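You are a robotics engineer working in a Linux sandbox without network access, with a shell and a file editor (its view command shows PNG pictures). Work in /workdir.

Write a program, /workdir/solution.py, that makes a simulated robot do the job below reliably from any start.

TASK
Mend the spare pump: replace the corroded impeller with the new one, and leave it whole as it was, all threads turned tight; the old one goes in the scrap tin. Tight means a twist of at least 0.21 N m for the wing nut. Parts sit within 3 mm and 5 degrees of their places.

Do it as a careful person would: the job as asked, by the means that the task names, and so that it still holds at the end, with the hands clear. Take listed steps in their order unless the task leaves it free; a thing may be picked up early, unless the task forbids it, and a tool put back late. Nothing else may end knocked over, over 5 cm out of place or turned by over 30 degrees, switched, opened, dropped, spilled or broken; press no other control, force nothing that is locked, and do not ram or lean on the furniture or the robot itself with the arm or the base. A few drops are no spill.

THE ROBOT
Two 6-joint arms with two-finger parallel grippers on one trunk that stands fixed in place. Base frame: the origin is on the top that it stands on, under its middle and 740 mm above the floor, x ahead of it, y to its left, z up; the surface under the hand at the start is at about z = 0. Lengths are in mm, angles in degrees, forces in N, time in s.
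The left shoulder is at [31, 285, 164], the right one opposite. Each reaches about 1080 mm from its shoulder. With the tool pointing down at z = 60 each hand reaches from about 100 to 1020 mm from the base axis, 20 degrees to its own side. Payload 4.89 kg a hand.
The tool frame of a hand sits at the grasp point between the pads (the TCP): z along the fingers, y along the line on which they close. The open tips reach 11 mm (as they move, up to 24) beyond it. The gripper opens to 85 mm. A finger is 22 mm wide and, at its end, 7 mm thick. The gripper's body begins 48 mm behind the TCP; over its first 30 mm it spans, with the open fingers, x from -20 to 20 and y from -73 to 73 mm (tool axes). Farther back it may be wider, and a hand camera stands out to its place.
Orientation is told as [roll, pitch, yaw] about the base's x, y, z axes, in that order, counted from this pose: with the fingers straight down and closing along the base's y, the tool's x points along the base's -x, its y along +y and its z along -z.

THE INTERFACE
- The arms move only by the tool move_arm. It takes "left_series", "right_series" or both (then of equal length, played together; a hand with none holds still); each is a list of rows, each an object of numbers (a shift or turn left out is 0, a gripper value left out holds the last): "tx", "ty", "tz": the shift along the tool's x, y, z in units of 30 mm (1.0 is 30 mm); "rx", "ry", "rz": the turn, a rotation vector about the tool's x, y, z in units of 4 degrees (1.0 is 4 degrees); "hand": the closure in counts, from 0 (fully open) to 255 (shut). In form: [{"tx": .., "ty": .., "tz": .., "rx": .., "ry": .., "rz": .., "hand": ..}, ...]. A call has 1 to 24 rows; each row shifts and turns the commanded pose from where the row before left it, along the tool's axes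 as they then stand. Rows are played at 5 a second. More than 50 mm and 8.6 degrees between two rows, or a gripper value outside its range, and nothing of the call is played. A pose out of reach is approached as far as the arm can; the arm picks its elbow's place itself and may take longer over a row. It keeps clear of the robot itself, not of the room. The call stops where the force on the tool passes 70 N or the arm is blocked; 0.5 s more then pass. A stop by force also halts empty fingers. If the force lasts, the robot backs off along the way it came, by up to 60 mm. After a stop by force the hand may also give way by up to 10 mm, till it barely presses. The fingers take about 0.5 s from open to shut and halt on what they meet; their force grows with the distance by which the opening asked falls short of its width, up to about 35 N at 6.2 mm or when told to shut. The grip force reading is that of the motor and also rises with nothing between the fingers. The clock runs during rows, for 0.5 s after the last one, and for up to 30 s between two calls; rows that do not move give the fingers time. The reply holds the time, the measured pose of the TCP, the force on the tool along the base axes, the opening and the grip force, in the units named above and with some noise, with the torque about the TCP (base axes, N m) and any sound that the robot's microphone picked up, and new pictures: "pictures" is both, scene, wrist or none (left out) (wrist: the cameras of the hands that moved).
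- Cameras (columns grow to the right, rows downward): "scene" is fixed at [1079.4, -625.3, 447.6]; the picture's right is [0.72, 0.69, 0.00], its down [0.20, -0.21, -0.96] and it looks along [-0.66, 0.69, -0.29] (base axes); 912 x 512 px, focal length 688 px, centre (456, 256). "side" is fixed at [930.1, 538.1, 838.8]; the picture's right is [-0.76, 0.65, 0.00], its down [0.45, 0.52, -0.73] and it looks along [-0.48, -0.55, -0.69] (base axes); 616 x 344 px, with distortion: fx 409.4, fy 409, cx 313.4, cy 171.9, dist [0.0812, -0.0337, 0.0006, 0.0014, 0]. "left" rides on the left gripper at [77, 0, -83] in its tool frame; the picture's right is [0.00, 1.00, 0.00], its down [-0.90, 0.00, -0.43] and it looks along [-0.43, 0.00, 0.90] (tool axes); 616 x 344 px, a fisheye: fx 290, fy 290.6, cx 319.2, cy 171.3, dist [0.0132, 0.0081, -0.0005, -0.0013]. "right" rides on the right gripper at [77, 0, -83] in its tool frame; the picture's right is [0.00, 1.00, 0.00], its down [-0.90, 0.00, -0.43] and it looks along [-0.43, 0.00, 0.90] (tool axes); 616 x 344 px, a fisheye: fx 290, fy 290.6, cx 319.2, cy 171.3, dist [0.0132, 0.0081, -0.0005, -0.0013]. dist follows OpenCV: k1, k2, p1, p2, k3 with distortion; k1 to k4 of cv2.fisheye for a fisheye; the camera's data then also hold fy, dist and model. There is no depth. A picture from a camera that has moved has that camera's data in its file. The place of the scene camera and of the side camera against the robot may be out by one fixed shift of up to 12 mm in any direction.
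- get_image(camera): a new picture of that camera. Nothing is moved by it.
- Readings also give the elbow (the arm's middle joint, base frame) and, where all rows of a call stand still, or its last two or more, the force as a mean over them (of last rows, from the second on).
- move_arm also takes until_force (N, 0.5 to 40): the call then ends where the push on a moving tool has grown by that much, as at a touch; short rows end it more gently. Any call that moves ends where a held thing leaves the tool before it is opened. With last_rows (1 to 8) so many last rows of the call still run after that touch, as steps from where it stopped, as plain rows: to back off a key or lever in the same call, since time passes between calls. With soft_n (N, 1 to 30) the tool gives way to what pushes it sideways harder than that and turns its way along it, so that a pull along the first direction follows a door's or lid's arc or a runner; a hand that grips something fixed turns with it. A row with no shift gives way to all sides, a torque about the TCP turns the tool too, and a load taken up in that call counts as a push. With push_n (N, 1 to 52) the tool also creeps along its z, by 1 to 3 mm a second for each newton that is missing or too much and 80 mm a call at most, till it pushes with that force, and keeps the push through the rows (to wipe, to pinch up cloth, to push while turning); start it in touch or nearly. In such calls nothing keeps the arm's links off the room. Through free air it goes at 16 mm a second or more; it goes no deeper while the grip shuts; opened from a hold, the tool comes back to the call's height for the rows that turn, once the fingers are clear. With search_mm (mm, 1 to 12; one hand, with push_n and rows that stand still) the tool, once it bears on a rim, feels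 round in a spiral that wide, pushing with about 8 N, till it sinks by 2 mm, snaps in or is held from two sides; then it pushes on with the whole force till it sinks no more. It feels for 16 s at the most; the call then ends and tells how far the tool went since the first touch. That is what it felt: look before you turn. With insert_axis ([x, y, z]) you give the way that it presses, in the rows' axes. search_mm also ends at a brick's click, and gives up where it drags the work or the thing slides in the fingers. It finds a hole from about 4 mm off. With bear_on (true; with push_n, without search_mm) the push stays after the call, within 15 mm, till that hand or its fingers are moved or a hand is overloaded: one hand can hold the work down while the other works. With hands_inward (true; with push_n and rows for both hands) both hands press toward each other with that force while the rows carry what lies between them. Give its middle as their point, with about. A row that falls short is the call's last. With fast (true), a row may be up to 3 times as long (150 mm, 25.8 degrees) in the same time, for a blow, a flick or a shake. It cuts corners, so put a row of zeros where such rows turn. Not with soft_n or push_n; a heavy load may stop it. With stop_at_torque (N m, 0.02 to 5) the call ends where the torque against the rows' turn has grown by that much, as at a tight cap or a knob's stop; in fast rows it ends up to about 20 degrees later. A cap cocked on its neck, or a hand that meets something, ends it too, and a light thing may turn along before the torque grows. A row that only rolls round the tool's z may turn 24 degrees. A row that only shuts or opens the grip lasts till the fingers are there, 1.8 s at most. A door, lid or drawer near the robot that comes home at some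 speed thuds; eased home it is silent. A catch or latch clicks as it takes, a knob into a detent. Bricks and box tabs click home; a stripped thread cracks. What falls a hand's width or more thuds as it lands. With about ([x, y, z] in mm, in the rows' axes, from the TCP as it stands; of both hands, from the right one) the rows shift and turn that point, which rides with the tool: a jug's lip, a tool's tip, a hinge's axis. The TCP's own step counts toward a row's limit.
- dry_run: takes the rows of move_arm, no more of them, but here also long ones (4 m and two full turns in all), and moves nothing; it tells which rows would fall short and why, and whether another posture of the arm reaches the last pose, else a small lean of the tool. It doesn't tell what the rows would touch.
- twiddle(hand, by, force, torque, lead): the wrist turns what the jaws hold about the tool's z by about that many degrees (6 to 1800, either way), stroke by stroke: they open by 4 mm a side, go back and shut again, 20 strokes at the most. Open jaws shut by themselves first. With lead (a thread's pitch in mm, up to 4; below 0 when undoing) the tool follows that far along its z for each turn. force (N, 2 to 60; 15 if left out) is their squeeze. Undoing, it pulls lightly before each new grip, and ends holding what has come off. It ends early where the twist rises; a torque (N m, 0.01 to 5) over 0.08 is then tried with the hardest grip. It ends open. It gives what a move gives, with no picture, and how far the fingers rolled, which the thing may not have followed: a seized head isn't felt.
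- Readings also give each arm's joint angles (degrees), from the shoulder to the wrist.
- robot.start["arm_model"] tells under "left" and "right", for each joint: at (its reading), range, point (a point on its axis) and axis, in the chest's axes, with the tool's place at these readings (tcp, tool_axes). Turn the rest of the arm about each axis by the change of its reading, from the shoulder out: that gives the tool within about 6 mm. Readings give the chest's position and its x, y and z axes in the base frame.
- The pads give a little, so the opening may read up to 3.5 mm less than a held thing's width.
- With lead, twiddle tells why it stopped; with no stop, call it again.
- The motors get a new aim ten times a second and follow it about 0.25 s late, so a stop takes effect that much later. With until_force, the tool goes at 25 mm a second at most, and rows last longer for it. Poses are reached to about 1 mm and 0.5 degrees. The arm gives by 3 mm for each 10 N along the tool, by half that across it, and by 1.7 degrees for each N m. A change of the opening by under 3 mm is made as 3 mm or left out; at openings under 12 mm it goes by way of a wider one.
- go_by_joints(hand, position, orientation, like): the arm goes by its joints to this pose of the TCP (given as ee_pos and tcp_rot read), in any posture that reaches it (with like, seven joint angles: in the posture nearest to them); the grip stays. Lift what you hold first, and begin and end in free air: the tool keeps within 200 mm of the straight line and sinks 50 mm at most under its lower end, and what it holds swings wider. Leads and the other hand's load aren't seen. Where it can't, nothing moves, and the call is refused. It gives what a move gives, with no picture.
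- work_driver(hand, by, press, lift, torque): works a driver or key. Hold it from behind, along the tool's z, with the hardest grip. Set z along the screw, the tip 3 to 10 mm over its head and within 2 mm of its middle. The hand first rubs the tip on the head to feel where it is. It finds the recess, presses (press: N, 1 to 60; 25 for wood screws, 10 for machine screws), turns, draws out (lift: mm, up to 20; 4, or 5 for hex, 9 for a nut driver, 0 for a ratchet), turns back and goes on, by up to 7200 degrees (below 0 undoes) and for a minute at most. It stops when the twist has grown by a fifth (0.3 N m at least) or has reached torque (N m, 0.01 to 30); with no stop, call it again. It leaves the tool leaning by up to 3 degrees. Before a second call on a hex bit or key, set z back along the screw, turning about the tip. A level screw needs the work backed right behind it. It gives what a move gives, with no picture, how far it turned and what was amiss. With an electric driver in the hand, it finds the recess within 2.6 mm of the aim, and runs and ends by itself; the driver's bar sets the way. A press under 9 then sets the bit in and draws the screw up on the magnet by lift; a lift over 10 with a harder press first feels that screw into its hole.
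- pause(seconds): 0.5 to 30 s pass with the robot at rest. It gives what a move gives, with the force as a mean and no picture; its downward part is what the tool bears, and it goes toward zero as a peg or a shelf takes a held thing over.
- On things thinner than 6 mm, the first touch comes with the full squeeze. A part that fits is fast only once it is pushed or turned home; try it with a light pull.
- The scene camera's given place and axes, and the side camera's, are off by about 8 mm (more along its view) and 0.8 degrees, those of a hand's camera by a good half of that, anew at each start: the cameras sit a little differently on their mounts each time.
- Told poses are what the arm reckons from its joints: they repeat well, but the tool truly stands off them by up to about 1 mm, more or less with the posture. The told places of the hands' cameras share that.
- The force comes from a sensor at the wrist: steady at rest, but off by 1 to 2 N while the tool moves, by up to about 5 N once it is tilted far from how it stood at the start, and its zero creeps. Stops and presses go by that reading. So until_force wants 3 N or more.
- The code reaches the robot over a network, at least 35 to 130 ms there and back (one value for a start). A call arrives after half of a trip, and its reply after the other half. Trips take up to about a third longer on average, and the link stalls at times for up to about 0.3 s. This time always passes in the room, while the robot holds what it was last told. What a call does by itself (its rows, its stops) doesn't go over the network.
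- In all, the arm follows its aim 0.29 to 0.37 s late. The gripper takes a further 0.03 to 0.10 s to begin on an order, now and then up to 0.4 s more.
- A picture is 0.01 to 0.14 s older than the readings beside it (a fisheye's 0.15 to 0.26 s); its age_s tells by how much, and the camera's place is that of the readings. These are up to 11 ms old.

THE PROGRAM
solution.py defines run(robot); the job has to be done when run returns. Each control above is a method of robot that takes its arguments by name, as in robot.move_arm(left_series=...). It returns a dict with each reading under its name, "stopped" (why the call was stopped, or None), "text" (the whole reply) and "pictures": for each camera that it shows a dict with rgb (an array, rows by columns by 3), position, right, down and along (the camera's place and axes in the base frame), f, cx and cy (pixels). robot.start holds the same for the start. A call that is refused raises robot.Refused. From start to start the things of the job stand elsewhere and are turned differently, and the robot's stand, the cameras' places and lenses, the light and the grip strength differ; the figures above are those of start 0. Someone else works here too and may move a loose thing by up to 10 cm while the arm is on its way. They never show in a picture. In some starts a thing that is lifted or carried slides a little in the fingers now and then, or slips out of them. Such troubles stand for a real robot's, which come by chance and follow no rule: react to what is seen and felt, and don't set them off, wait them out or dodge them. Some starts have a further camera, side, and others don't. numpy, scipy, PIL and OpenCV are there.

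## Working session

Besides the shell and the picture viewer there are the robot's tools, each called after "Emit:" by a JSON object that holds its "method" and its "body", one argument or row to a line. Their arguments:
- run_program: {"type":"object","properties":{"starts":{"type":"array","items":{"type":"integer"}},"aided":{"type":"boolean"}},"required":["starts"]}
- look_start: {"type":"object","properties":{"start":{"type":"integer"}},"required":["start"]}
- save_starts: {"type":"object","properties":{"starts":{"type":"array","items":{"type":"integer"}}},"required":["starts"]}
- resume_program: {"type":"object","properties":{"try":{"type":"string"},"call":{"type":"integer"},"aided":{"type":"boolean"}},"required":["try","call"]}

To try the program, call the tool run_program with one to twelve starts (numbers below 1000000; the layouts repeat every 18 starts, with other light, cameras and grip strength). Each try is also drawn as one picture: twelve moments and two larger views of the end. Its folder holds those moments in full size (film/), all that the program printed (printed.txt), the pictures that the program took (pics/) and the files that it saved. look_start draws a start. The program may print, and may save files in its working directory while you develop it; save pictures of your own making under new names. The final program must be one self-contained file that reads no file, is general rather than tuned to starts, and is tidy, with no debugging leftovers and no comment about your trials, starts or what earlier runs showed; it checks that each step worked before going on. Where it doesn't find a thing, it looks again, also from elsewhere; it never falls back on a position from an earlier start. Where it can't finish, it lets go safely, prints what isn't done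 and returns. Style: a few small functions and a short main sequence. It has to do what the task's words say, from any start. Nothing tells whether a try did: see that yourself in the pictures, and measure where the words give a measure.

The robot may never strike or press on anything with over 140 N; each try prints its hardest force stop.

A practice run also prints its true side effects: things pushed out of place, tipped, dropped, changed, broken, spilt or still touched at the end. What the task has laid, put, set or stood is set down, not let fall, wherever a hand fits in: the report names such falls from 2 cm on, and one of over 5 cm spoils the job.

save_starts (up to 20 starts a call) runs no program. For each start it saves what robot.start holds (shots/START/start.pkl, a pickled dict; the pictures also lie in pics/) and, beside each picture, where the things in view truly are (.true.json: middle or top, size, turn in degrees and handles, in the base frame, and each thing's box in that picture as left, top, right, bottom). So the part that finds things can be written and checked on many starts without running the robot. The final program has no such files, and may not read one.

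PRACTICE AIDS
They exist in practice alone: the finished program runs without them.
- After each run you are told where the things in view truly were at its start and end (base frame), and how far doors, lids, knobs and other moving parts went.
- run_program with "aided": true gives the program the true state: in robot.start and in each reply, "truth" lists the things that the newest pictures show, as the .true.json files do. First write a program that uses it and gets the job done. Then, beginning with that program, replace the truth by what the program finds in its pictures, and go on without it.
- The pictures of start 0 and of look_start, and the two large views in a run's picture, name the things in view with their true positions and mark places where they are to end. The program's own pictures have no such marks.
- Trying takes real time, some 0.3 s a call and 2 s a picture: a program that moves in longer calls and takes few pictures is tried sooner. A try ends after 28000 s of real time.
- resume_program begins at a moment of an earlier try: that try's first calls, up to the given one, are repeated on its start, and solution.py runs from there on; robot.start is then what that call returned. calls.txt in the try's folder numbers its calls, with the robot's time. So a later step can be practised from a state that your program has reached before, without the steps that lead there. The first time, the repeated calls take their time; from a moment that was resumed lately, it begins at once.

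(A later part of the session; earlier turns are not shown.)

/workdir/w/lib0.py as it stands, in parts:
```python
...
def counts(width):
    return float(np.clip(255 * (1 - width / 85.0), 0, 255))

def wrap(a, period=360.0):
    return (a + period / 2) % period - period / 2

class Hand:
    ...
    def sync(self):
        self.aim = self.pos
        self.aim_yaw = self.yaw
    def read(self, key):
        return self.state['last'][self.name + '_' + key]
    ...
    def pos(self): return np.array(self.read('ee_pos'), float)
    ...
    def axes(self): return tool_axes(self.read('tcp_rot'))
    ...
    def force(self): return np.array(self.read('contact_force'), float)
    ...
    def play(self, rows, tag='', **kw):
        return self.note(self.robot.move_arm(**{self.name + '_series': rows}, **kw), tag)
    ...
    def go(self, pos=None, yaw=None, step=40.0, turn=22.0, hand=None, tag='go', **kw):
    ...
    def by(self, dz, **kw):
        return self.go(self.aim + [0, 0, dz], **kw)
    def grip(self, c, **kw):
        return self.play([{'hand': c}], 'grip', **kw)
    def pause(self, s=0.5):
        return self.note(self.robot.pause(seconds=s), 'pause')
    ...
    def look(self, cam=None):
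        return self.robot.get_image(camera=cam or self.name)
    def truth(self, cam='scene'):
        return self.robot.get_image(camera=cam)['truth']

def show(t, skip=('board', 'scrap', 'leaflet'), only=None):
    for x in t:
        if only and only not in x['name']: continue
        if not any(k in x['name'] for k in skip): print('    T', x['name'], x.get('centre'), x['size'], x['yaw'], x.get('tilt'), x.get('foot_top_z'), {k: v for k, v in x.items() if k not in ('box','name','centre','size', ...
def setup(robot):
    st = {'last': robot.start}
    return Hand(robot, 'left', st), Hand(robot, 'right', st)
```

```bash
cd /workdir; head -42 runs/011_start0/printed.txt;  tail -2 runs/011_start0/calls.txt
```

```text
[434] l pause p 531.2 53.5 160.5 r -0.2 0.1 50.1 F 0.4 -0.2 -0.3 T 0.03 0.11 -0.01 w 16.7 g 34.9 
[435] l go p 531.4 53.2 162.9 r -0.3 0.1 50.1 F 0.7 0.0 -0.4 T 0.0 0.12 -0.01 w 16.7 g 34.4 
[436] l go p 531.1 53.2 160.5 r -0.2 0.1 50.1 F 0.6 -0.1 -0.4 T 0.01 0.1 -0.02 w 16.7 g 35.0 
[437] l go p 531.1 53.2 160.4 r -0.3 0.1 5.2 F 0.2 -0.4 -0.2 T 0.05 0.04 -0.02 w 16.7 g 34.4 
    nut [531.0, 53.0, 145.0] -175.0 0 [134.0, 156.0]
[438] l go p 531.0 53.5 160.3 r -0.1 -0.1 -39.7 F 0.3 0.1 -0.1 T 0.02 0.04 0.0 w 16.7 g 34.6 
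    nut [531.0, 54.0, 145.0] 140.0 0 [134.0, 156.0]
[440] l go p 531.2 53.5 160.2 r -0.1 -0.1 -85.0 F 0.2 -0.8 0.2 T 0.1 0.02 0.01 w 16.7 g 34.8 
    nut [531.0, 54.0, 145.0] 94.0 0 [134.0, 156.0]
[441] l go p 531.3 53.5 160.0 r -0.1 -0.1 -129.8 F 0.1 -0.1 0.0 T -0.01 0.02 0.01 w 16.7 g 35.1 
    nut [531.0, 54.0, 145.0] 50.0 0 [134.0, 156.0]
[442] l go p 531.3 53.5 160.1 r -0.1 -0.1 -129.7 F 1.2 -0.8 -8.1 T 0.01 -0.02 -0.05 w 16.7 g 34.5 
[442] l go p 531.3 53.5 160.0 r -0.1 -0.1 -129.7 F -0.5 0.1 -3.6 T 0.0 0.0 -0.04 w 16.7 g 34.9 
    nut [531.0, 54.0, 145.0] 50.0 0 [134.0, 156.0]
[452] l go p 531.0 53.2 160.4 r -0.1 -0.1 -129.9 F -0.2 0.1 -0.3 T 0.02 0.05 -0.02 w 16.7 g 34.4 
    nut [531.0, 54.0, 144.0] -130.0 0 [133.0, 155.0]
[462] l go p 531.1 53.7 159.1 r 0.1 0.1 -129.9 F 0.1 -0.2 -0.6 T 0.0 -0.03 -0.03 w 16.7 g 34.7 
    nut [531.0, 54.0, 144.0] 50.0 0 [133.0, 155.0]
[472] l go p 531.5 54.0 159.0 r -0.1 0.1 -130.1 F 3.4 1.3 0.2 T 0.04 0.09 0.01 w 16.7 g 34.4 
    nut [531.0, 54.0, 143.0] -129.0 0 [132.0, 154.0]
[481] l go p 531.4 53.8 158.4 r 0.0 0.1 -129.1 F 2.5 1.7 0.2 T 0.1 -0.02 0.02 w 16.7 g 34.5 
    nut [531.0, 54.0, 143.0] 51.0 0 [132.0, 154.0]
[490] l go p 531.4 53.8 158.0 r 0.0 0.3 -129.3 F 2.3 1.9 -0.3 T -0.02 -0.07 0.04 w 16.7 g 35.2 
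    nut [531.0, 54.0, 142.0] -129.0 0 [131.0, 153.0]
[499] l go p 531.5 53.8 156.8 r -0.1 0.2 -129.4 F 2.6 1.9 0.2 T 0.04 0.04 0.03 w 16.7 g 34.7 
    nut [531.0, 54.0, 142.0] 50.0 0 [131.0, 153.0]
[508] l go p 531.4 54.0 157.2 r -0.1 0.2 -130.1 F 2.0 1.7 0.3 T 0.02 0.0 0.02 w 16.7 g 34.9 
    nut [531.0, 54.0, 141.0] -130.0 0 [130.0, 152.0]
[518] l go p 531.4 53.8 156.0 r 0.1 0.3 -130.4 F 3.2 1.5 -0.2 T 0.03 0.1 0.02 w 16.7 g 34.5 
    nut [531.0, 54.0, 141.0] 51.0 0 [130.0, 152.0]
[527] l go p 531.6 54.0 156.0 r 0.0 0.1 -129.1 F 2.7 1.9 0.0 T 0.03 -0.04 0.02 w 16.7 g 34.9 
    nut [531.0, 54.0, 140.0] -129.0 0 [129.0, 151.0]
[536] l go p 531.5 53.8 155.1 r -0.2 0.3 -129.3 F 2.6 0.9 -0.4 T 0.12 -0.02 0.03 w 16.7 g 35.8 
    nut [531.0, 54.0, 140.0] 51.0 0 [129.0, 151.0]
[546] l go p 531.2 53.8 155.0 r -0.1 0.3 -129.0 F 3.2 0.7 0.2 T 0.11 0.0 0.02 w 16.7 g 34.6 
    nut [531.0, 54.0, 139.0] -129.0 0 [128.0, 150.0]
[553] l go p 531.0 53.8 154.6 r 0.3 0.1 -2.0 F 2.2 -1.1 -0.2 T 0.12 0.01 -0.09 w 16.7 g 34.9 STOP stopped in row 6 (left hand): the torque grew by the amount asked; the commanded
    nut [531.0, 54.0, 139.0] -175.0 0 [128.0, 150.0]
[554] l go p 530.9 53.8 154.6 r 0.3 0.1 -4.4 F -0.3 0.3 0.5 T -0.05 0.07 0.05 w 16.7 g 35.3 
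    nut [531.0, 54.0, 139.0] -175.0 0 [128.0, 150.0]
[555] l go p 531.0 53.8 154.6 r 0.3 0.1 -7.6 F 0.1 0.2 0.4 T 0.01 0.03 0.01 w 16.4 g 34.4 
    nut [531.0, 54.0, 139.0] -175.0 0 [128.0, 150.0]
467 565.5 s move_arm
468 565.5 s get_image
```

```bash
cd /workdir; cat > w/e.py <<'E'
def nut(L):
    T = L.truth('left')
    t = [x for x in T if x['name'] == 'wing nut' and x['centre'][2] > 100][0]
    m = [x for x in T if x['name'] == 'pump motor'][0]
    print('    nut', t['centre'], t['yaw'], t['tilt'], t['foot_top_z'], m['centre'], m['yaw'])
    return t
def run(robot):
    L, R = setup(robot)
    L.go(yaw=L.aim_yaw - 5); L.pause(1); nut(L)
    L.go(yaw=L.aim_yaw - 5); L.pause(1); nut(L)
    L.grip(counts(46)); L.pause(3); t = nut(L)
    L.go(yaw=wrap(t['yaw'], 180))
    L.grip(255)
    for k in range(22):
        L.go(yaw=L.aim_yaw - 6)
        nut(L)
E
cat w/lib0.py w/e.py > solution.py
```

```text
(no output)
```

Emit:
{"method": "resume_program", "body": {
  "try": "runs/011_start0",
  "call": 467,
  "aided": true
}}

```text
start 0: the program ran to its end; ended at 598 s after 55 calls; force stops 0; side effects: spare nut0 is still touched; picture: runs/012_start0/film.png
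truly, at the start (base frame, mm): pump motor middle [492.0, 8.0, 71.0], turned 50.0 degrees; new impeller middle [387.0, 359.0, 19.0], turned 80.0 degrees; pump cover middle [493.0, 7.0, 138.0], turned 50.0 degrees; wing nut middle [531.0, 53.0, 139.0], turned 50.0 degrees; wing nut middle [454.0, -38.0, 139.0], turned 50.0 degrees; spare scrap top [437.0, -239.0, 4.0], turned 106.0 degrees; pump board middle [461.0, 365.0, 5.0], turned 91.0 degrees; scrap tin middle [437.0, -239.0, 16.0], turned 106.0 degrees
truly, at the end (base frame, mm): pump motor middle [492.0, 8.0, 71.0], turned 50.0 degrees; pump cover middle [493.0, 7.0, 138.0], turned 50.0 degrees; wing nut middle [531.0, 54.0, 139.0], turned 67.0 degrees; wing nut middle [560.0, 270.0, 20.0], turned -177.0 degrees; corroded impeller middle [437.0, -239.0, 14.0], turned 50.0 degrees; spare scrap top [437.0, -239.0, 4.0], turned 106.0 degrees; scrap tin middle [437.0, -239.0, 16.0], turned 106.0 degrees; pump board middle [461.0, 365.0, 5.0], turned 91.0 degrees; spare pump leaflet middle [200.0, -76.0, 133.0], turned 99.0 degrees
1 -74.4 F 0.7 0.5 1.1 T 0.13 0.2 0.72 w 16.4 g 34.9 
    nut [531.0, 54.0, 139.0] 135.0 0 [128.0, 150.0] [492.0, 8.0, 71.0] 50.0
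[586] l go p 531.3 53.8 154.5 r 0.0 0.1 -80.1 F 0.8 -0.2 0.5 T 0.18 0.4 0.76 w 16.7 g 35.3 
    nut [531.0, 54.0, 139.0] 130.0 0 [128.0, 150.0] [492.0, 8.0, 71.0] 50.0
[587] l go p 531.3 53.8 154.5 r 0.0 0.0 -86.4 F 1.2 -1.8 0.2 T 0.32 0.26 0.85 w 17.3 g 35.0 
    nut [531.0, 54.0, 139.0] 124.0 0 [128.0, 150.0] [492.0, 8.0, 71.0] 50.0
[588] l go p 531.3 53.8 154.5 r 0.1 0.1 -91.9 F 1.4 2.1 1.5 T 0.24 0.32 0.98 w 17.3 g 34.7 
    nut [531.0, 54.0, 139.0] 119.0 0 [128.0, 150.0] [492.0, 8.0, 71.0] 50.0
[588] l go p 531.3 53.8 154.5 r 0.1 0.1 -97.7 F 4.5 -0.2 0.0 T 0.28 0.15 0.99 w 17.6 g 34.3 
    nut [531.0, 54.0, 139.0] 114.0 0 [128.0, 150.0] [492.0, 8.0, 71.0] 50.0
[589] l go p 531.3 53.8 154.5 r 0.0 0.1 -103.5 F 1.0 -1.7 -0.4 T 0.51 0.25 1.14 w 17.6 g 34.1 
    nut [531.0, 54.0, 139.0] 108.0 0 [128.0, 150.0] [492.0, 8.0, 71.0] 50.0
[590] l go p 531.3 53.8 154.5 r 0.0 0.1 -109.4 F 2.7 0.1 -0.4 T 0.61 0.23 1.23 w 18.0 g 34.8 
    nut [531.0, 54.0, 139.0] 103.0 0 [128.0, 150.0] [492.0, 8.0, 71.0] 50.0
[591] l go p 531.3 53.8 154.5 r 0.0 0.1 -115.2 F -0.5 0.1 0.9 T -0.02 0.1 1.35 w 18.4 g 34.3 
    nut [531.0, 54.0, 139.0] 98.0 0 [128.0, 150.0] [492.0, 8.0, 71.0] 50.0
[592] l go p 531.3 53.7 154.4 r 0.0 0.1 -121.0 F -0.2 0.3 0.4 T -0.26 0.03 1.44 w 19.3 g 34.8 
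    nut [531.0, 54.0, 139.0] 93.0 0 [128.0, 150.0] [492.0, 8.0, 71.0] 50.0
[593] l go p 531.3 53.9 154.4 r 0.0 0.1 -126.9 F -0.3 0.0 1.0 T 0.05 0.09 1.55 w 20.0 g 35.1 
    nut [531.0, 54.0, 139.0] 89.0 0 [128.0, 150.0] [492.0, 8.0, 71.0] 50.0
[594] l go p 531.3 53.7 154.4 r 0.0 0.1 -132.7 F 0.7 0.0 0.2 T 0.0 0.1 1.67 w 20.9 g 34.5 
    nut [531.0, 54.0, 139.0] 85.0 0 [128.0, 150.0] [492.0, 8.0, 71.0] 50.0
[595] l go p 531.4 53.9 154.3 r -0.2 0.0 -138.7 F 3.0 -0.2 0.4 T 0.26 -0.04 1.61 w 22.0 g 34.8 
    nut [531.0, 54.0, 139.0] 81.0 0 [128.0, 150.0] [492.0, 8.0, 71.0] 50.0
[596] l go p 531.3 53.8 154.3 r -0.1 0.2 -144.5 F 2.6 0.5 -0.1 T 0.24 -0.02 1.75 w 22.3 g 34.4 
    nut [531.0, 54.0, 139.0] 76.0 0 [128.0, 150.0] [492.0, 8.0, 71.0] 50.0
[597] l go p 531.3 53.5 154.2 r -0.1 0.3 -150.5 F 2.9 0.4 0.2 T -0.05 0.08 1.81 w 23.2 g 34.8 
    nut [531.0, 54.0, 139.0] 71.0 0 [128.0, 150.0] [492.0, 8.0, 71.0] 50.0
[598] l go p 533.2 55.6 154.2 r 0.1 0.4 -158.1 F 11.5 5.2 0.2 T -0.2 -0.17 0.94 w 23.6 g 34.5 
    nut [531.0, 54.0, 139.0] 67.0 0 [128.0, 150.0] [492.0, 8.0, 71.0] 50.0
```

```bash
cd /workdir; head -34 runs/012_start0/printed.txt
```

```text
[566] l go p 531.3 53.7 154.5 r 0.2 0.1 -47.8 F 0.3 -0.7 0.1 T 0.03 0.03 0.34 w 16.0 g 34.9 
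[568] l pause p 531.3 53.7 154.5 r 0.1 0.1 -48.3 F -0.4 0.0 0.6 T 0.11 -0.03 0.11 w 16.0 g 34.4 
    nut [531.0, 54.0, 139.0] 158.0 0 [128.0, 150.0] [492.0, 8.0, 71.0] 50.0
[569] l go p 531.3 53.7 154.5 r 0.1 0.1 -52.7 F 0.4 -0.4 0.5 T 0.1 0.1 0.35 w 16.0 g 34.6 
[570] l pause p 531.3 53.7 154.5 r 0.1 0.1 -53.1 F -1.0 0.1 1.1 T 0.11 -0.1 0.15 w 16.0 g 34.5 
    nut [531.0, 54.0, 139.0] 153.0 0 [128.0, 150.0] [492.0, 8.0, 71.0] 50.0
[571] l grip p 531.3 53.7 154.5 r 0.1 0.1 -53.6 F 0.3 -0.2 0.2 T 0.03 0.04 0.0 w 46.1 g 0.1 
[575] l pause p 531.3 53.8 154.5 r 0.1 0.1 -53.6 F 0.4 -0.2 0.3 T 0.02 0.07 0.0 w 46.1 g 0.1 
    nut [531.0, 54.0, 139.0] 153.0 0 [128.0, 150.0] [492.0, 8.0, 71.0] 50.0
[576] l go p 531.3 53.7 154.5 r 0.2 0.1 -27.6 F 0.0 0.0 0.3 T -0.01 0.01 -0.01 w 46.1 g 0.0 
[578] l grip p 531.3 53.7 154.6 r 0.2 0.1 -27.7 F -0.5 0.3 1.3 T 0.06 -0.1 0.02 w 16.7 g 34.9 
[578] l go p 531.3 53.8 154.6 r 0.1 0.1 -33.4 F 0.4 -0.4 0.8 T -0.02 0.08 0.06 w 16.7 g 34.8 
    nut [531.0, 54.0, 139.0] 153.0 0 [128.0, 150.0] [492.0, 8.0, 71.0] 50.0
[579] l go p 531.3 53.8 154.6 r 0.1 0.1 -39.5 F 0.6 -0.9 0.1 T -0.06 0.08 -0.02 w 16.4 g 34.8 
    nut [531.0, 54.0, 139.0] 153.0 0 [128.0, 150.0] [492.0, 8.0, 71.0] 50.0
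[580] l go p 531.3 53.8 154.6 r 0.1 0.0 -45.6 F 0.3 -0.2 0.0 T 0.08 0.07 -0.04 w 16.0 g 34.9 
    nut [531.0, 54.0, 139.0] 153.0 0 [128.0, 150.0] [492.0, 8.0, 71.0] 50.0
[581] l go p 531.3 53.7 154.6 r 0.1 0.0 -51.2 F 0.5 -1.0 0.6 T 0.03 0.1 0.22 w 16.0 g 34.7 
    nut [531.0, 54.0, 139.0] 153.0 0 [128.0, 150.0] [492.0, 8.0, 71.0] 50.0
[582] l go p 531.3 53.8 154.5 r 0.0 0.0 -56.6 F -0.1 -0.6 0.4 T 0.0 -0.06 0.43 w 16.0 g 35.0 
    nut [531.0, 54.0, 139.0] 150.0 0 [128.0, 150.0] [492.0, 8.0, 71.0] 50.0
[583] l go p 531.3 53.8 154.5 r 0.0 0.0 -62.8 F -0.7 -0.2 0.2 T -0.01 -0.04 0.46 w 16.4 g 34.8 
    nut [531.0, 54.0, 139.0] 145.0 0 [128.0, 150.0] [492.0, 8.0, 71.0] 50.0
[584] l go p 531.3 53.8 154.5 r 0.0 0.0 -68.6 F 0.9 -1.2 0.3 T 0.03 -0.14 0.56 w 16.4 g 35.4 
    nut [531.0, 54.0, 139.0] 140.0 0 [128.0, 150.0] [492.0, 8.0, 71.0] 50.0
[585] l go p 531.3 53.8 154.5 r 0.1 0.1 -74.4 F 0.7 0.5 1.1 T 0.13 0.2 0.72 w 16.4 g 34.9 
    nut [531.0, 54.0, 139.0] 135.0 0 [128.0, 150.0] [492.0, 8.0, 71.0] 50.0
[586] l go p 531.3 53.8 154.5 r 0.0 0.1 -80.1 F 0.8 -0.2 0.5 T 0.18 0.4 0.76 w 16.7 g 35.3 
    nut [531.0, 54.0, 139.0] 130.0 0 [128.0, 150.0] [492.0, 8.0, 71.0] 50.0
[587] l go p 531.3 53.8 154.5 r 0.0 0.0 -86.4 F 1.2 -1.8 0.2 T 0.32 0.26 0.85 w 17.3 g 35.0 
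    nut [531.0, 54.0, 139.0] 124.0 0 [128.0, 150.0] [492.0, 8.0, 71.0] 50.0
[588] l go p 531.3 53.8 154.5 r 0.1 0.1 -91.9 F 1.4 2.1 1.5 T 0.24 0.32 0.98 w 17.3 g 34.7 
    nut [531.0, 54.0, 139.0] 119.0 0 [128.0, 150.0] [492.0, 8.0, 71.0] 50.0
[588] l go p 531.3 53.8 154.5 r 0.1 0.1 -97.7 F 4.5 -0.2 0.0 T 0.28 0.15 0.99 w 17.6 g 34.3 
```

```bash
cd /workdir; cat > w/aided.py <<'E'
SHOTS = []
def heading(H, p):
    s = 1 if H.name == 'left' else -1
    d = np.array(p[:2]) - [60, 420 * s]
    return np.degrees(np.arctan2(d[1], d[0]) + s * np.arcsin(133.3 / np.hypot(*d)))
def shot(H, tag, cam=None):
    r = H.look(cam)
    pic = r['pictures'][cam or H.name]
    SHOTS.append(dict(tag=tag, cam=cam or H.name, pic=pic, pos=H.pos, rot=H.read('tcp_rot'), width=H.width, truth=r['truth']))
    for t in r['truth']:
        if t['name'] != 'wing nut': KNOWN[t['name']] = t
    return r['truth']
KNOWN = {}
def near(T, name, p):
    c = [t for t in T if t['name'] == name]
    return min(c, key=lambda t: np.linalg.norm(np.array(t['centre'][:len(p)]) - p)) if c else None
def inhand(H, name, tag):
    t = near(shot(H, tag + ' held ' + name), name, H.pos)
    if t is None:
        print('HELD', tag, name, 'not seen', H.width); raise RuntimeError('lost')
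    rel = H.axes.T @ (np.array(t['centre']) - H.pos)
    print(f"HELD {tag} {name} rel {rel.round(1)} yaw {wrap(t['yaw'] - H.yaw):.0f} tilt {t['tilt']} w {H.width} t {H.state['last']['time_s']}")
    if np.linalg.norm(rel) > 40:
        print('   LOST', t); shot(H, 'lost', 'scene'); raise RuntimeError('lost')
    return t
def travel(H, p, yaw=None, hand=None):
    H.go([*H.aim[:2], max(H.aim[2], 230)])
    r = H.go([p[0], p[1], 230], yaw, hand=hand)
    if r['stopped'] or np.linalg.norm(H.pos - H.aim) > 3: print('TRAVEL', r['stopped'], H.pos, H.aim)
def pickyaw(H, p, a, period=180):
    h = heading(H, p); return h + wrap(a - h, period)
def lay(H, name, p, z, op):
    travel(H, p); H.go([*p, z + 15]); inhand(H, name, 'lay')
    H.go([*p, z - 8], until_force=3, step=5); H.grip(counts(op)); H.by(28)
    t = near(shot(H, 'laid ' + name), name, H.pos); print('LAID', name, np.round(p), t['centre'], t['tilt'])
def fetch(H, name, p, z, op, a=None):
    y = heading(H, p) if a is None else pickyaw(H, p, a)
    travel(H, p, y, hand=0); H.go([*p, z + 70]); T = shot(H, 'far ' + name)
    t = near(T, name, p); print('FETCH', name, np.round(p), t['centre'], t['yaw'], t['tilt'])
    p = t['centre'][:2]
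    H.go([*p, z + 28]); t = near(shot(H, 'near ' + name), name, p)
    if np.linalg.norm(np.array(p) - t['centre'][:2]) > 2: print('MOVED', t['centre'])
    p = t['centre'][:2]
    H.go([*p, z + 28], hand=counts(op)); H.go([*p, z]); H.grip(255); inhand(H, name, 'gripped'); H.by(15); inhand(H, name, 'lifted')
def unscrew(H, t):
    p = t['centre'][:2]; h = heading(H, p)
    a = h + np.clip(-90 + wrap(t['yaw'] - h + 90, 180), -171, -9)
    travel(H, p, a, hand=counts(46)); H.go([*p, 154.5])
    fw = [{'hand': 255}] + [{'rz': -22.5 / 4}] * 8 + [{'tz': -4 / 30}]
    bk = [{'tz': 3.375 / 30}, {'hand': counts(46)}] + [{'rz': 22.5 / 4}] * 8
    for k in range(18):
        r = H.play((bk if k else []) + fw)
        print('   stroke', k, H.pos, H.force, H.width, r['stopped'] or '') if (k in (0, 11) or H.force[2] > -6 or r['stopped']) else None
        if H.force[2] > -4: break
    H.sync(); H.by(20); inhand(H, 'wing nut', 'off')
    H.go(yaw=pickyaw(H, p, H.aim_yaw))
    return H.aim_yaw
def screw(H, p):
    h = heading(H, p); a = h + np.clip(90 + wrap(H.aim_yaw - h - 90, 180), 9, 171)
    travel(H, p, a); H.go([*p, 180]); inhand(H, 'wing nut', 'insert')
    H.go([*p, 150], until_force=4, step=5); print('   touch', H.pos); z = H.pos[2]
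    for k in range(18):
        r = H.go(yaw=a - 180, stop_at_torque=0.25, turn=15)
        if r['stopped']:
            for q in range(12):
                tq = H.read('ft_torque')[2]; print('   tq', k, H.yaw, tq, H.width)
                if tq > 0.45 or H.aim_yaw < h - 168: break
                H.go(yaw=H.aim_yaw - 5)
            if tq > 0.45: break
        z = max(z - 0.625, 154.5)
        H.grip(counts(46)); H.go(yaw=a); H.go([*p, z], hand=255); H.grip(255)
    H.grip(counts(46)); H.by(28); print('SCREWED', near(shot(H, 'screwed'), 'wing nut', H.pos))
def job(robot, L, R):
    for t in robot.start['truth']: KNOWN[t['name']] = t
    R.go([430, -430, 400], 20); shot(R, 'survey')
    L.go([420, 150, 420], -20); shot(L, 'survey')
    L.go([400, 250, 420], -110); shot(L, 'survey')
    L.go([400, 250, 420], 130); shot(L, 'survey')
    shot(L, 'survey', 'scene')
    m = KNOWN['pump cover']; c = np.array(m['centre'][:2]); h = heading(L, c)
    print('BOARD', KNOWN.get('pump board'))
    for da, z, off in ((120, 290, 0), (40, 200, 20), (-40, 250, 0), (-130, 200, 20)):
        y = h + da
        L.go([*(c + off * np.array([np.cos(np.radians(y)), np.sin(np.radians(y))])), z], y); T = shot(L, 'pump')
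    m = KNOWN['pump cover']; print('PUMP', c, m['centre']); c = np.array(m['centre'][:2])
    nuts = [t for t in T if t['name'] == 'wing nut']
    b = KNOWN['pump board']; imp = np.array(KNOWN['new impeller']['centre'][:2])
    Rb = Rot.from_euler('z', b['yaw'], degrees=True).as_matrix()[:2, :2]
    grid = np.array([[x, y] for x in range(-100, 101, 10) for y in range(-110, 111, 10)]) @ Rb.T + b['centre'][:2]
    grid = grid[np.linalg.norm(grid - [60, 420], axis=1) > 300]
    taken = [(imp, 45), (c, 130)]; spots = []
    for r in (70, 25, 25, 20):
        gap = np.min([np.linalg.norm(grid - q, axis=1) - rq - r for q, rq in taken], axis=0)
        s = grid[np.argmax(np.minimum(gap, 30) - 0.02 * np.linalg.norm(grid - c, axis=1))]
        spots.append(s); taken.append((s, r))
    yaws = []
    for t, s in zip(nuts, spots[1:3]):
        unscrew(L, t); lay(L, 'wing nut', s, 35.5, 46); yaws.append(L.aim_yaw)
    cy = pickyaw(L, c, m['yaw'] + 90)
    travel(L, c, cy, hand=counts(60)); L.go([*c, 190]); shot(L, 'bare cover'); L.go([*c, 159]); L.grip(255); inhand(L, 'pump cover', 'gripped'); L.by(25); inhand(L, 'pump cover', 'lifted')
    lay(L, 'pump cover', spots[0], 46, 60)
    travel(L, c, cy, hand=counts(35)); L.go([*c, 186]); shot(L, 'open'); L.go([*c, 157]); L.grip(255); inhand(L, 'shaft retainer', 'gripped'); L.by(20, step=5); inhand(L, 'shaft retainer', 'lifted')
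    lay(L, 'shaft retainer', spots[3], 34, 35)
    travel(L, [400, 400])
    h = heading(R, c)
    for da, z, off in ((-90, 260, 0), (0, 180, 20), (90, 180, 20)):
        y = h + da
        R.go([*(c + off * np.array([np.cos(np.radians(y)), np.sin(np.radians(y))])), z], y); shot(R, 'pump2')
    R.go([*c, 180], h, hand=counts(42)); R.go([*c, 143]); R.grip(255); inhand(R, 'corroded impeller', 'gripped'); R.by(40, step=10); inhand(R, 'corroded impeller', 'lifted')
    tin = KNOWN['scrap tin']['centre'][:2]; travel(R, tin); shot(R, 'tin'); print('TIN', tin, KNOWN['scrap tin']['centre'])
    lay(R, 'corroded impeller', KNOWN['scrap tin']['centre'][:2], 35, 45)
    travel(R, [430, -430])
    fetch(L, 'new impeller', imp, 40, 45)
    travel(L, c, heading(L, c)); L.go([*c, 185]); inhand(L, 'new impeller', 'insert')
    L.go([*c, 135], until_force=5, step=5); print('   touch', L.pos); L.grip(counts(40)); L.by(35); show(shot(L, 'fitted impeller'), only='new')
    fetch(L, 'shaft retainer', spots[3], 34, 35)
    travel(L, c, heading(L, c)); L.go([*c, 180]); inhand(L, 'shaft retainer', 'insert')
    L.go([*c, 150], until_force=4, step=5); print('   touch', L.pos)
    for k in range(8):
        r = L.by(-2); print('   push', L.pos, L.force, [l for l in r['text'].split('\n') if 'heard' in l])
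        if L.force[2] > 22 or (L.pos[2] < 158.5 and L.force[2] > 12): break
    L.go([*c, L.pos[2]]); L.grip(counts(35)); L.by(28); show(shot(L, 'fitted retainer'), only='retainer')
    fetch(L, 'pump cover', spots[0], 46, 60, cy)
    t = KNOWN['pump cover']
    travel(L, c, pickyaw(L, c, L.aim_yaw + m['yaw'] - t['yaw'], 360)); L.go([*c, 190]); inhand(L, 'pump cover', 'insert')
    L.go([*c, 150], until_force=6, step=5); print('   touch', L.pos); L.grip(counts(60)); L.by(35); show(shot(L, 'fitted cover'), only='cover')
    for t, s, y in zip(nuts, spots[1:3], yaws):
        fetch(L, 'wing nut', s, 35.5, 46, y)
        cc = c + (np.array(t['centre'][:2]) - c) / np.linalg.norm(np.array(t['centre'][:2]) - c) * 60
        screw(L, cc)
    travel(L, c + [0, 100]); shot(L, 'end')
def run(robot):
    L, R = setup(robot); L.quiet = R.quiet = True
    try: job(robot, L, R)
    except RuntimeError as e: print('FAIL', e)
    finally: pickle.dump(SHOTS, open('shots.pkl', 'wb'))
    print('\n' * 3000, end='')
E
cat w/lib0.py w/aided.py > solution.py
```

```text
(no output)
```

Emit:
{"method": "run_program", "body": {
  "starts": [17],
  "aided": true
}}

```text
start 17: the program ran to its end; ended at 648 s after 370 calls; force stops 0; side effects: spare leaflet is still touched; picture: runs/013_start17/film.png
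truly, at the start (base frame, mm): pump motor middle [424.0, 37.0, 71.0], turned 103.0 degrees; new impeller middle [123.0, 150.0, 19.0], turned -57.0 degrees; pump cover middle [424.0, 37.0, 138.0], turned 103.0 degrees; wing nut middle [411.0, 95.0, 139.0], turned 103.0 degrees; wing nut middle [438.0, -21.0, 139.0], turned 103.0 degrees; spare scrap top [581.0, -169.0, 4.0], turned 169.0 degrees; scrap tin middle [581.0, -169.0, 16.0], turned 169.0 degrees; spare pump leaflet middle [163.0, -219.0, 133.0], turned 134.0 degrees
truly, at the end (base frame, mm): pump motor middle [426.0, 37.0, 71.0], turned 103.0 degrees; new impeller middle [426.0, 36.0, 122.0], turned -41.0 degrees; pump cover middle [426.0, 36.0, 138.0], turned 103.0 degrees; wing nut middle [412.0, 95.0, 139.0], turned -110.0 degrees; wing nut middle [440.0, -21.0, 139.0], turned -171.0 degrees; corroded impeller middle [581.0, -169.0, 14.0], turned 106.0 degrees; spare scrap top [581.0, -169.0, 4.0], turned 169.0 degrees; pump board middle [195.0, 212.0, 5.0], turned 137.0 degrees; spare pump leaflet middle [184.0, -205.0, 133.0], turned 135.0 degrees; scrap tin middle [581.0, -169.0, 16.0], turned 169.0 degrees
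```

```bash
cd /workdir; ls runs/013*; grep . runs/013*/printed.txt | cut -c1-160
```

```text
calls.txt
film
film.png
pics
printed.txt
shots.pkl
solution.py
BOARD None
PUMP [424.  37.] [424.0, 37.0, 138.0]
   stroke 0 [411.1  97.  154.3] [ 1.7  4.7 -5.3] 16.8 
   stroke 1 [411.   97.  154.7] [ 1.1  5.1 -5.7] 16.8 
   stroke 2 [411.1  96.9 155.2] [ 0.5  5.9 -5.4] 16.8 
   stroke 3 [411.  97. 156.] [ 1.1  5.2 -5.5] 16.8 
   stroke 4 [411.   97.2 156.4] [ 0.4  5.6 -5.5] 16.8 
   stroke 5 [411.1  96.8 157. ] [ 0.9  6.2 -5.6] 16.8 
   stroke 6 [411.   97.3 157.4] [-0.3  5.7 -5.5] 16.8 
   stroke 11 [411.1  96.9 160.4] [ 1.4  5.5 -8.3] 16.8 
   stroke 12 [411.3  94.9 164.1] [-0.4  0.2  0.3] 16.8 
HELD off wing nut rel [ 1.7  0.9 15.4] yaw -176 tilt 0 w 16.8 t 100.9
HELD lay wing nut rel [ 0.7 -0.8 15.4] yaw -176 tilt 0 w 16.8 t 108.5
LAID wing nut [234. 107.] [233.0, 108.0, 20.0] 0
   stroke 0 [438.3 -20.1 155.1] [ 0.6  2.6 -5.7] 16.8 
   stroke 1 [438.3 -20.  155.9] [ 0.9  2.5 -5.2] 16.8 
   stroke 2 [438.3 -20.  156.1] [ 0.6  2.4 -5.5] 16.8 
   stroke 3 [438.2 -20.  156.5] [ 1.4  2.6 -5.8] 16.8 
   stroke 4 [438.2 -20.2 157.4] [ 1.2  2.4 -5.6] 16.8 
   stroke 5 [438.1 -20.2 158.3] [ 0.4  2.1 -5.7] 16.8 
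   stroke 6 [438.2 -20.3 158.4] [ 1.1  1.8 -5.6] 16.8 
   stroke 11 [438.2 -20.7 161.4] [ 1.  -1.4 -7.4] 16.8 
   stroke 12 [438.4 -21.1 165.4] [-0.2  0.2  0.3] 16.8 
HELD off wing nut rel [ 1.1  0.2 15.7] yaw -179 tilt 0 w 16.8 t 190.5
HELD lay wing nut rel [-0.4 -0.9 16.7] yaw -178 tilt 0 w 16.8 t 198.4
LAID wing nut [178.  77.] [178.0, 77.0, 20.0] 0
HELD gripped pump cover rel [ 0.1 -0.2 21.6] yaw 90 tilt 0 w 37.9 t 211.5
HELD lifted pump cover rel [-0.6 -0.3 21.7] yaw 90 tilt 0 w 37.9 t 212.6
HELD lay pump cover rel [-0.7 -0.9 21.4] yaw 90 tilt 0 w 37.9 t 217.7
LAID pump cover [287. 222.] [287.0, 222.0, 25.0] 0
HELD gripped shaft retainer rel [-0.2 -0.4 16.9] yaw 90 tilt 0 w 16.8 t 229.2
HELD lifted shaft retainer rel [-1.  -0.9 17.3] yaw 90 tilt 0 w 16.8 t 230.9
HELD lay shaft retainer rel [-1.  -1.  16.8] yaw 90 tilt 0 w 16.8 t 236.2
LAID shaft retainer [211. 156.] [212.0, 156.0, 17.0] 0
HELD gripped corroded impeller rel [ 0.2 -0.1 20.2] yaw 68 tilt 0 w 22.0 t 260.3
HELD lifted corroded impeller rel [-0.1 -0.  19.9] yaw 68 tilt 0 w 22.0 t 262.0
TIN [581.0, -169.0] [581.0, -169.0, 16.0]
HELD lay corroded impeller rel [-0.9 -0.  20.3] yaw 68 tilt 0 w 22.0 t 269.4
LAID corroded impeller [ 581. -169.] [581.0, -169.0, 14.0] 0
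FETCH new impeller [123. 150.] [123.0, 150.0, 19.0] -57.0 0
HELD gripped new impeller rel [-0.3 -1.1 21.9] yaw -9 tilt 0 w 23.7 t 288.3
HELD lifted new impeller rel [-0.6 -1.1 22. ] yaw -9 tilt 0 w 23.7 t 289.4
HELD insert new impeller rel [-0.  -1.1 22.6] yaw -9 tilt 0 w 23.7 t 295.1
   touch [425.   37.4 144.1]
    T new impeller [425.0, 36.0, 122.0] [66.0, 66.0, 20.0] -41.0 0 [112.0, 132.0] 
FETCH shaft retainer [211. 156.] [212.0, 156.0, 17.0] 103.0 0
HELD gripped shaft retainer rel [ 0.7 -0.2 17.2] yaw 137 tilt 0 w 16.8 t 310.2
HELD lifted shaft retainer rel [ 0.6 -0.3 17.9] yaw 137 tilt 0 w 16.8 t 311.4
HELD insert shaft retainer rel [ 0.8 -1.  18. ] yaw 137 tilt 0 w 16.8 t 316.7
   touch [425.7  37.2 159. ]
   push [425.7  37.2 158.9] [-1.2  0.3  5.9] []
   push [425.5  37.1 158.8] [ 0.2  0.9 10.3] []
   push [425.7  37.  158.7] [-3.   1.8 15.3] []
   push [425.2  37.2 157.5] [-3.2  2.  18.5] ['heard: snap']
    T shaft retainer [424.0, 37.0, 140.0] [17.0, 17.0, 15.0] 106.0 0 [132.0, 147.0] 
FETCH pump cover [287. 222.] [287.0, 222.0, 25.0] 103.0 0
HELD gripped pump cover rel [ 1.  -0.9 20.7] yaw 90 tilt 0 w 37.9 t 336.4
HELD lifted pump cover rel [ 1.5 -0.9 20.4] yaw 90 tilt 0 w 37.9 t 337.5
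HELD insert pump cover rel [ 0.5 -0.5 20.7] yaw 90 tilt 0 w 37.9 t 342.4
   touch [425.8  37.2 159. ]
    T pump cover [425.0, 37.0, 138.0] [141.0, 94.0, 32.0] 103.0 0 [122.0, 154.0] 
FETCH wing nut [234. 107.] [233.0, 108.0, 20.0] 107.0 0
HELD gripped wing nut rel [ 0.3 -1.2 15.5] yaw -176 tilt 0 w 16.8 t 358.2
HELD lifted wing nut rel [ 0.3 -1.  15.3] yaw -176 tilt 0 w 16.8 t 359.3
HELD insert wing nut rel [ 1.7  0.6 15.8] yaw -175 tilt 1 w 16.8 t 367.8
   touch [411.2  96.3 160. ]
   tq 12 60.400000000000006 -0.32 16.0
   tq 12 57.2 0.18 15.5
   tq 12 52.39999999999999 0.33 16.0
   tq 12 47.599999999999994 0.45 16.0
   tq 12 42.70000000000002 0.53 16.0
SCREWED {'name': 'wing nut', 'centre': [411.0, 96.0, 139.0], 'size': [33.0, 17.0, 22.0], 'yaw': -110.0, 'tilt': 0, 'foot_top_z': [128.0, 150.0]}
TRAVEL None [179.2  72.4 230. ] [178.48847652  76.99122402 230.        ]
FETCH wing nut [178.  77.] [178.0, 77.0, 20.0] 105.0 0
HELD gripped wing nut rel [ 4.9 -1.1 15.4] yaw -180 tilt 1 w 16.8 t 506.9
HELD lifted wing nut rel [ 4.5 -1.2 15.4] yaw -180 tilt 1 w 16.8 t 508.0
TRAVEL None [441.4 -20.7 230.4] [438.07843199 -21.32493251 230.        ]
HELD insert wing nut rel [ 5.4  1.  15.4] yaw -179 tilt 1 w 16.8 t 516.5
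   touch [441.5 -20.  160.5]
   tq 12 0.10000000000000142 -0.35 16.0
   tq 12 -3.3999999999999986 0.18 15.5
   tq 12 -8.099999999999994 0.38 16.0
   tq 12 -13.2 0.4 16.0
   tq 12 -18.099999999999998 0.52 16.0
SCREWED {'name': 'wing nut', 'centre': [440.0, -21.0, 139.0], 'size': [33.0, 17.0, 22.0], 'yaw': -171.0, 'tilt': 0, 'foot_top_z': [128.0, 150.0]}
```

View /workdir/runs/013_start17/film.png

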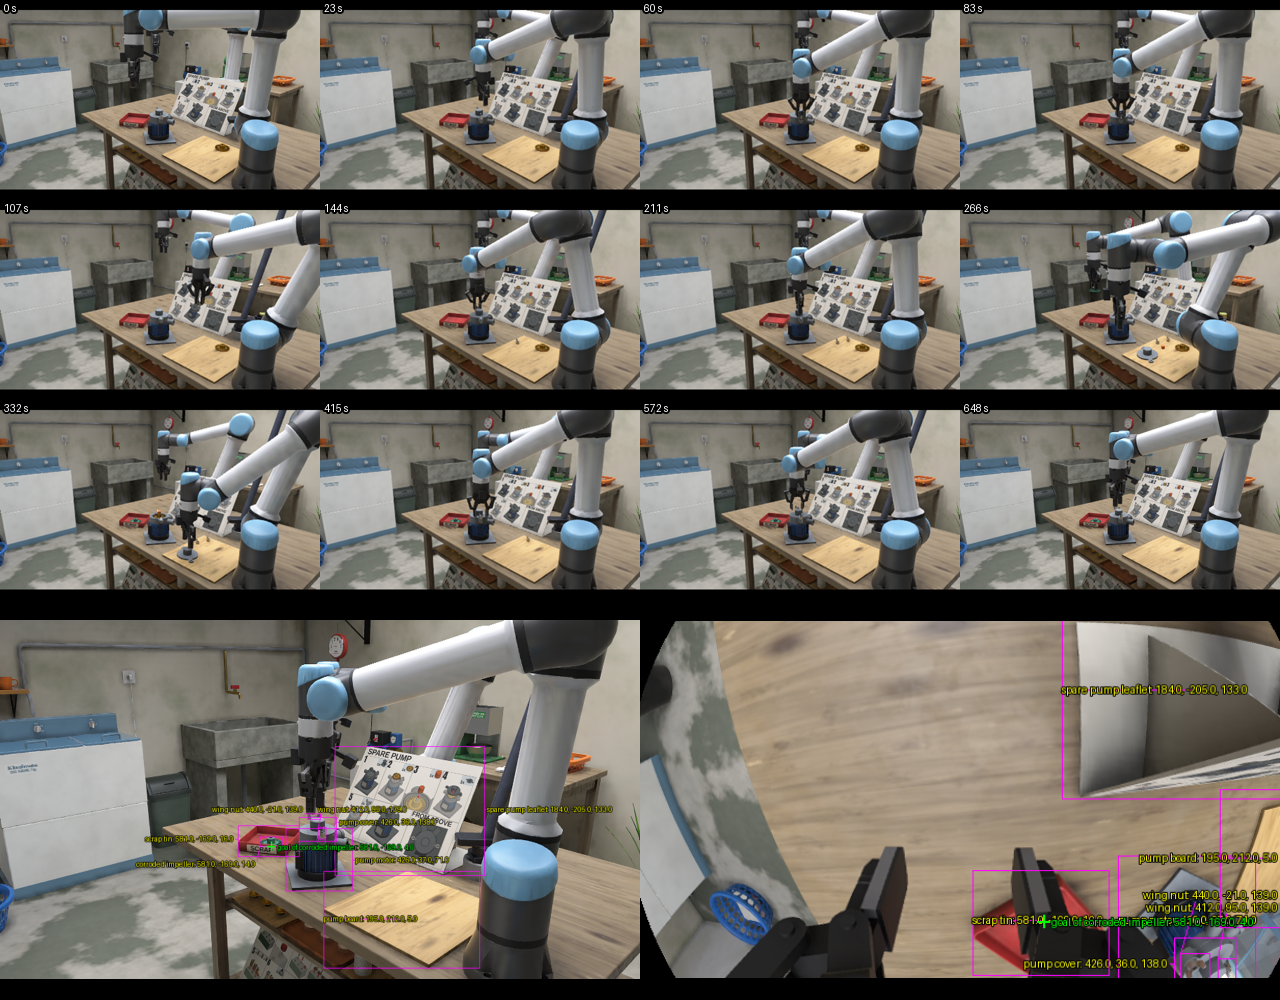

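```bash
cd /workdir; python3 - <<'E'
s=open('w/aided.py').read()
s=s.replace("""def pickyaw(""","""def park(H, h=None):
    h = H.h0 if h is None else h
    s = 1 if H.name == 'left' else -1
    u = np.array([np.cos(np.radians(h)), np.sin(np.radians(h))])
    p = np.array([60, 420 * s]) + 340 * u + 133.3 * s * np.array([u[1], -u[0]])
    H.go([*H.aim[:2], max(H.aim[2], 380)]); r = H.go([*p, 560], h)
    print('PARK', H.pos, H.aim, r['stopped'], H.read('joint angles'))
def pickyaw(""")
s=s.replace("""    if r['stopped'] or np.linalg.norm(H.pos - H.aim) > 3: print('TRAVEL', r['stopped'], H.pos, H.aim)""","""    if r['stopped'] or np.linalg.norm(H.pos - H.aim) > 2:
        print('TRAVEL', r['stopped'], H.pos, H.aim, r['text'][-300:]); H.sync(); H.go([p[0], p[1], 230], yaw)""")
s=s.replace("""    R.go([430, -430, 400], 20); shot(R, 'survey')
    L.go([420, 150, 420], -20); shot(L, 'survey')
    L.go([400, 250, 420], -110); shot(L, 'survey')
    L.go([400, 250, 420], 130); shot(L, 'survey')
""","""    L.h0, R.h0 = heading(L, L.pos), heading(R, R.pos)
    park(R); shot(R, 'survey')
    park(L); shot(L, 'survey')
    L.go(yaw=L.h0 - 110); shot(L, 'survey')
    L.go(yaw=L.h0 + 130); shot(L, 'survey')
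    L.go([*L.aim[:2], 400], L.h0)
""")
s=s.replace("    travel(L, [400, 400])\n","    park(L)\n").replace("    travel(R, [430, -430])\n","    park(R)\n")
s=s.replace("    h = heading(R, c)\n","    h = heading(R, c); R.go([*c, 400], h)\n")
s=s.replace("    fetch(L, 'new impeller', imp","    L.go([*imp, 400]); fetch(L, 'new impeller', imp")
s=s.replace("grid = grid[np.linalg.norm(grid - [60, 420], axis=1) > 300]","grid = grid[np.linalg.norm(grid - [60, 420], axis=1) > 300]; grid = grid[np.linalg.norm(grid, axis=1) > 250]")
s=s.replace("    travel(L, c + [0, 100]); shot(L, 'end')","    travel(L, c); shot(L, 'end'); park(L)")
s=s.replace("b = KNOWN['pump board']","b = KNOWN.get('pump board') or {'centre': [195, 212], 'yaw': 137}")
open('w/aided.py','w').write(s)
E
cat w/lib0.py w/aided.py > solution.py
```

```text
(no output)
```

Emit:
{"method": "save_starts", "body": {
  "starts": [18,19,29,35,1001,1002]
}}

```text
shots/18: start.pkl, pics/000_scene.true.json, pics/000_right.true.json, pics/000_left.true.json, pics/000_side.true.json
shots/19: start.pkl, pics/000_scene.true.json, pics/000_right.true.json, pics/000_left.true.json, pics/000_side.true.json
shots/29: start.pkl, pics/000_scene.true.json, pics/000_right.true.json, pics/000_left.true.json, pics/000_side.true.json
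shots/35: start.pkl, pics/000_scene.true.json, pics/000_right.true.json, pics/000_left.true.json, pics/000_side.true.json
shots/1001: start.pkl, pics/000_scene.true.json, pics/000_right.true.json, pics/000_left.true.json, pics/000_side.true.json
shots/1002: start.pkl, pics/000_scene.true.json, pics/000_right.true.json, pics/000_left.true.json, pics/000_side.true.json
```

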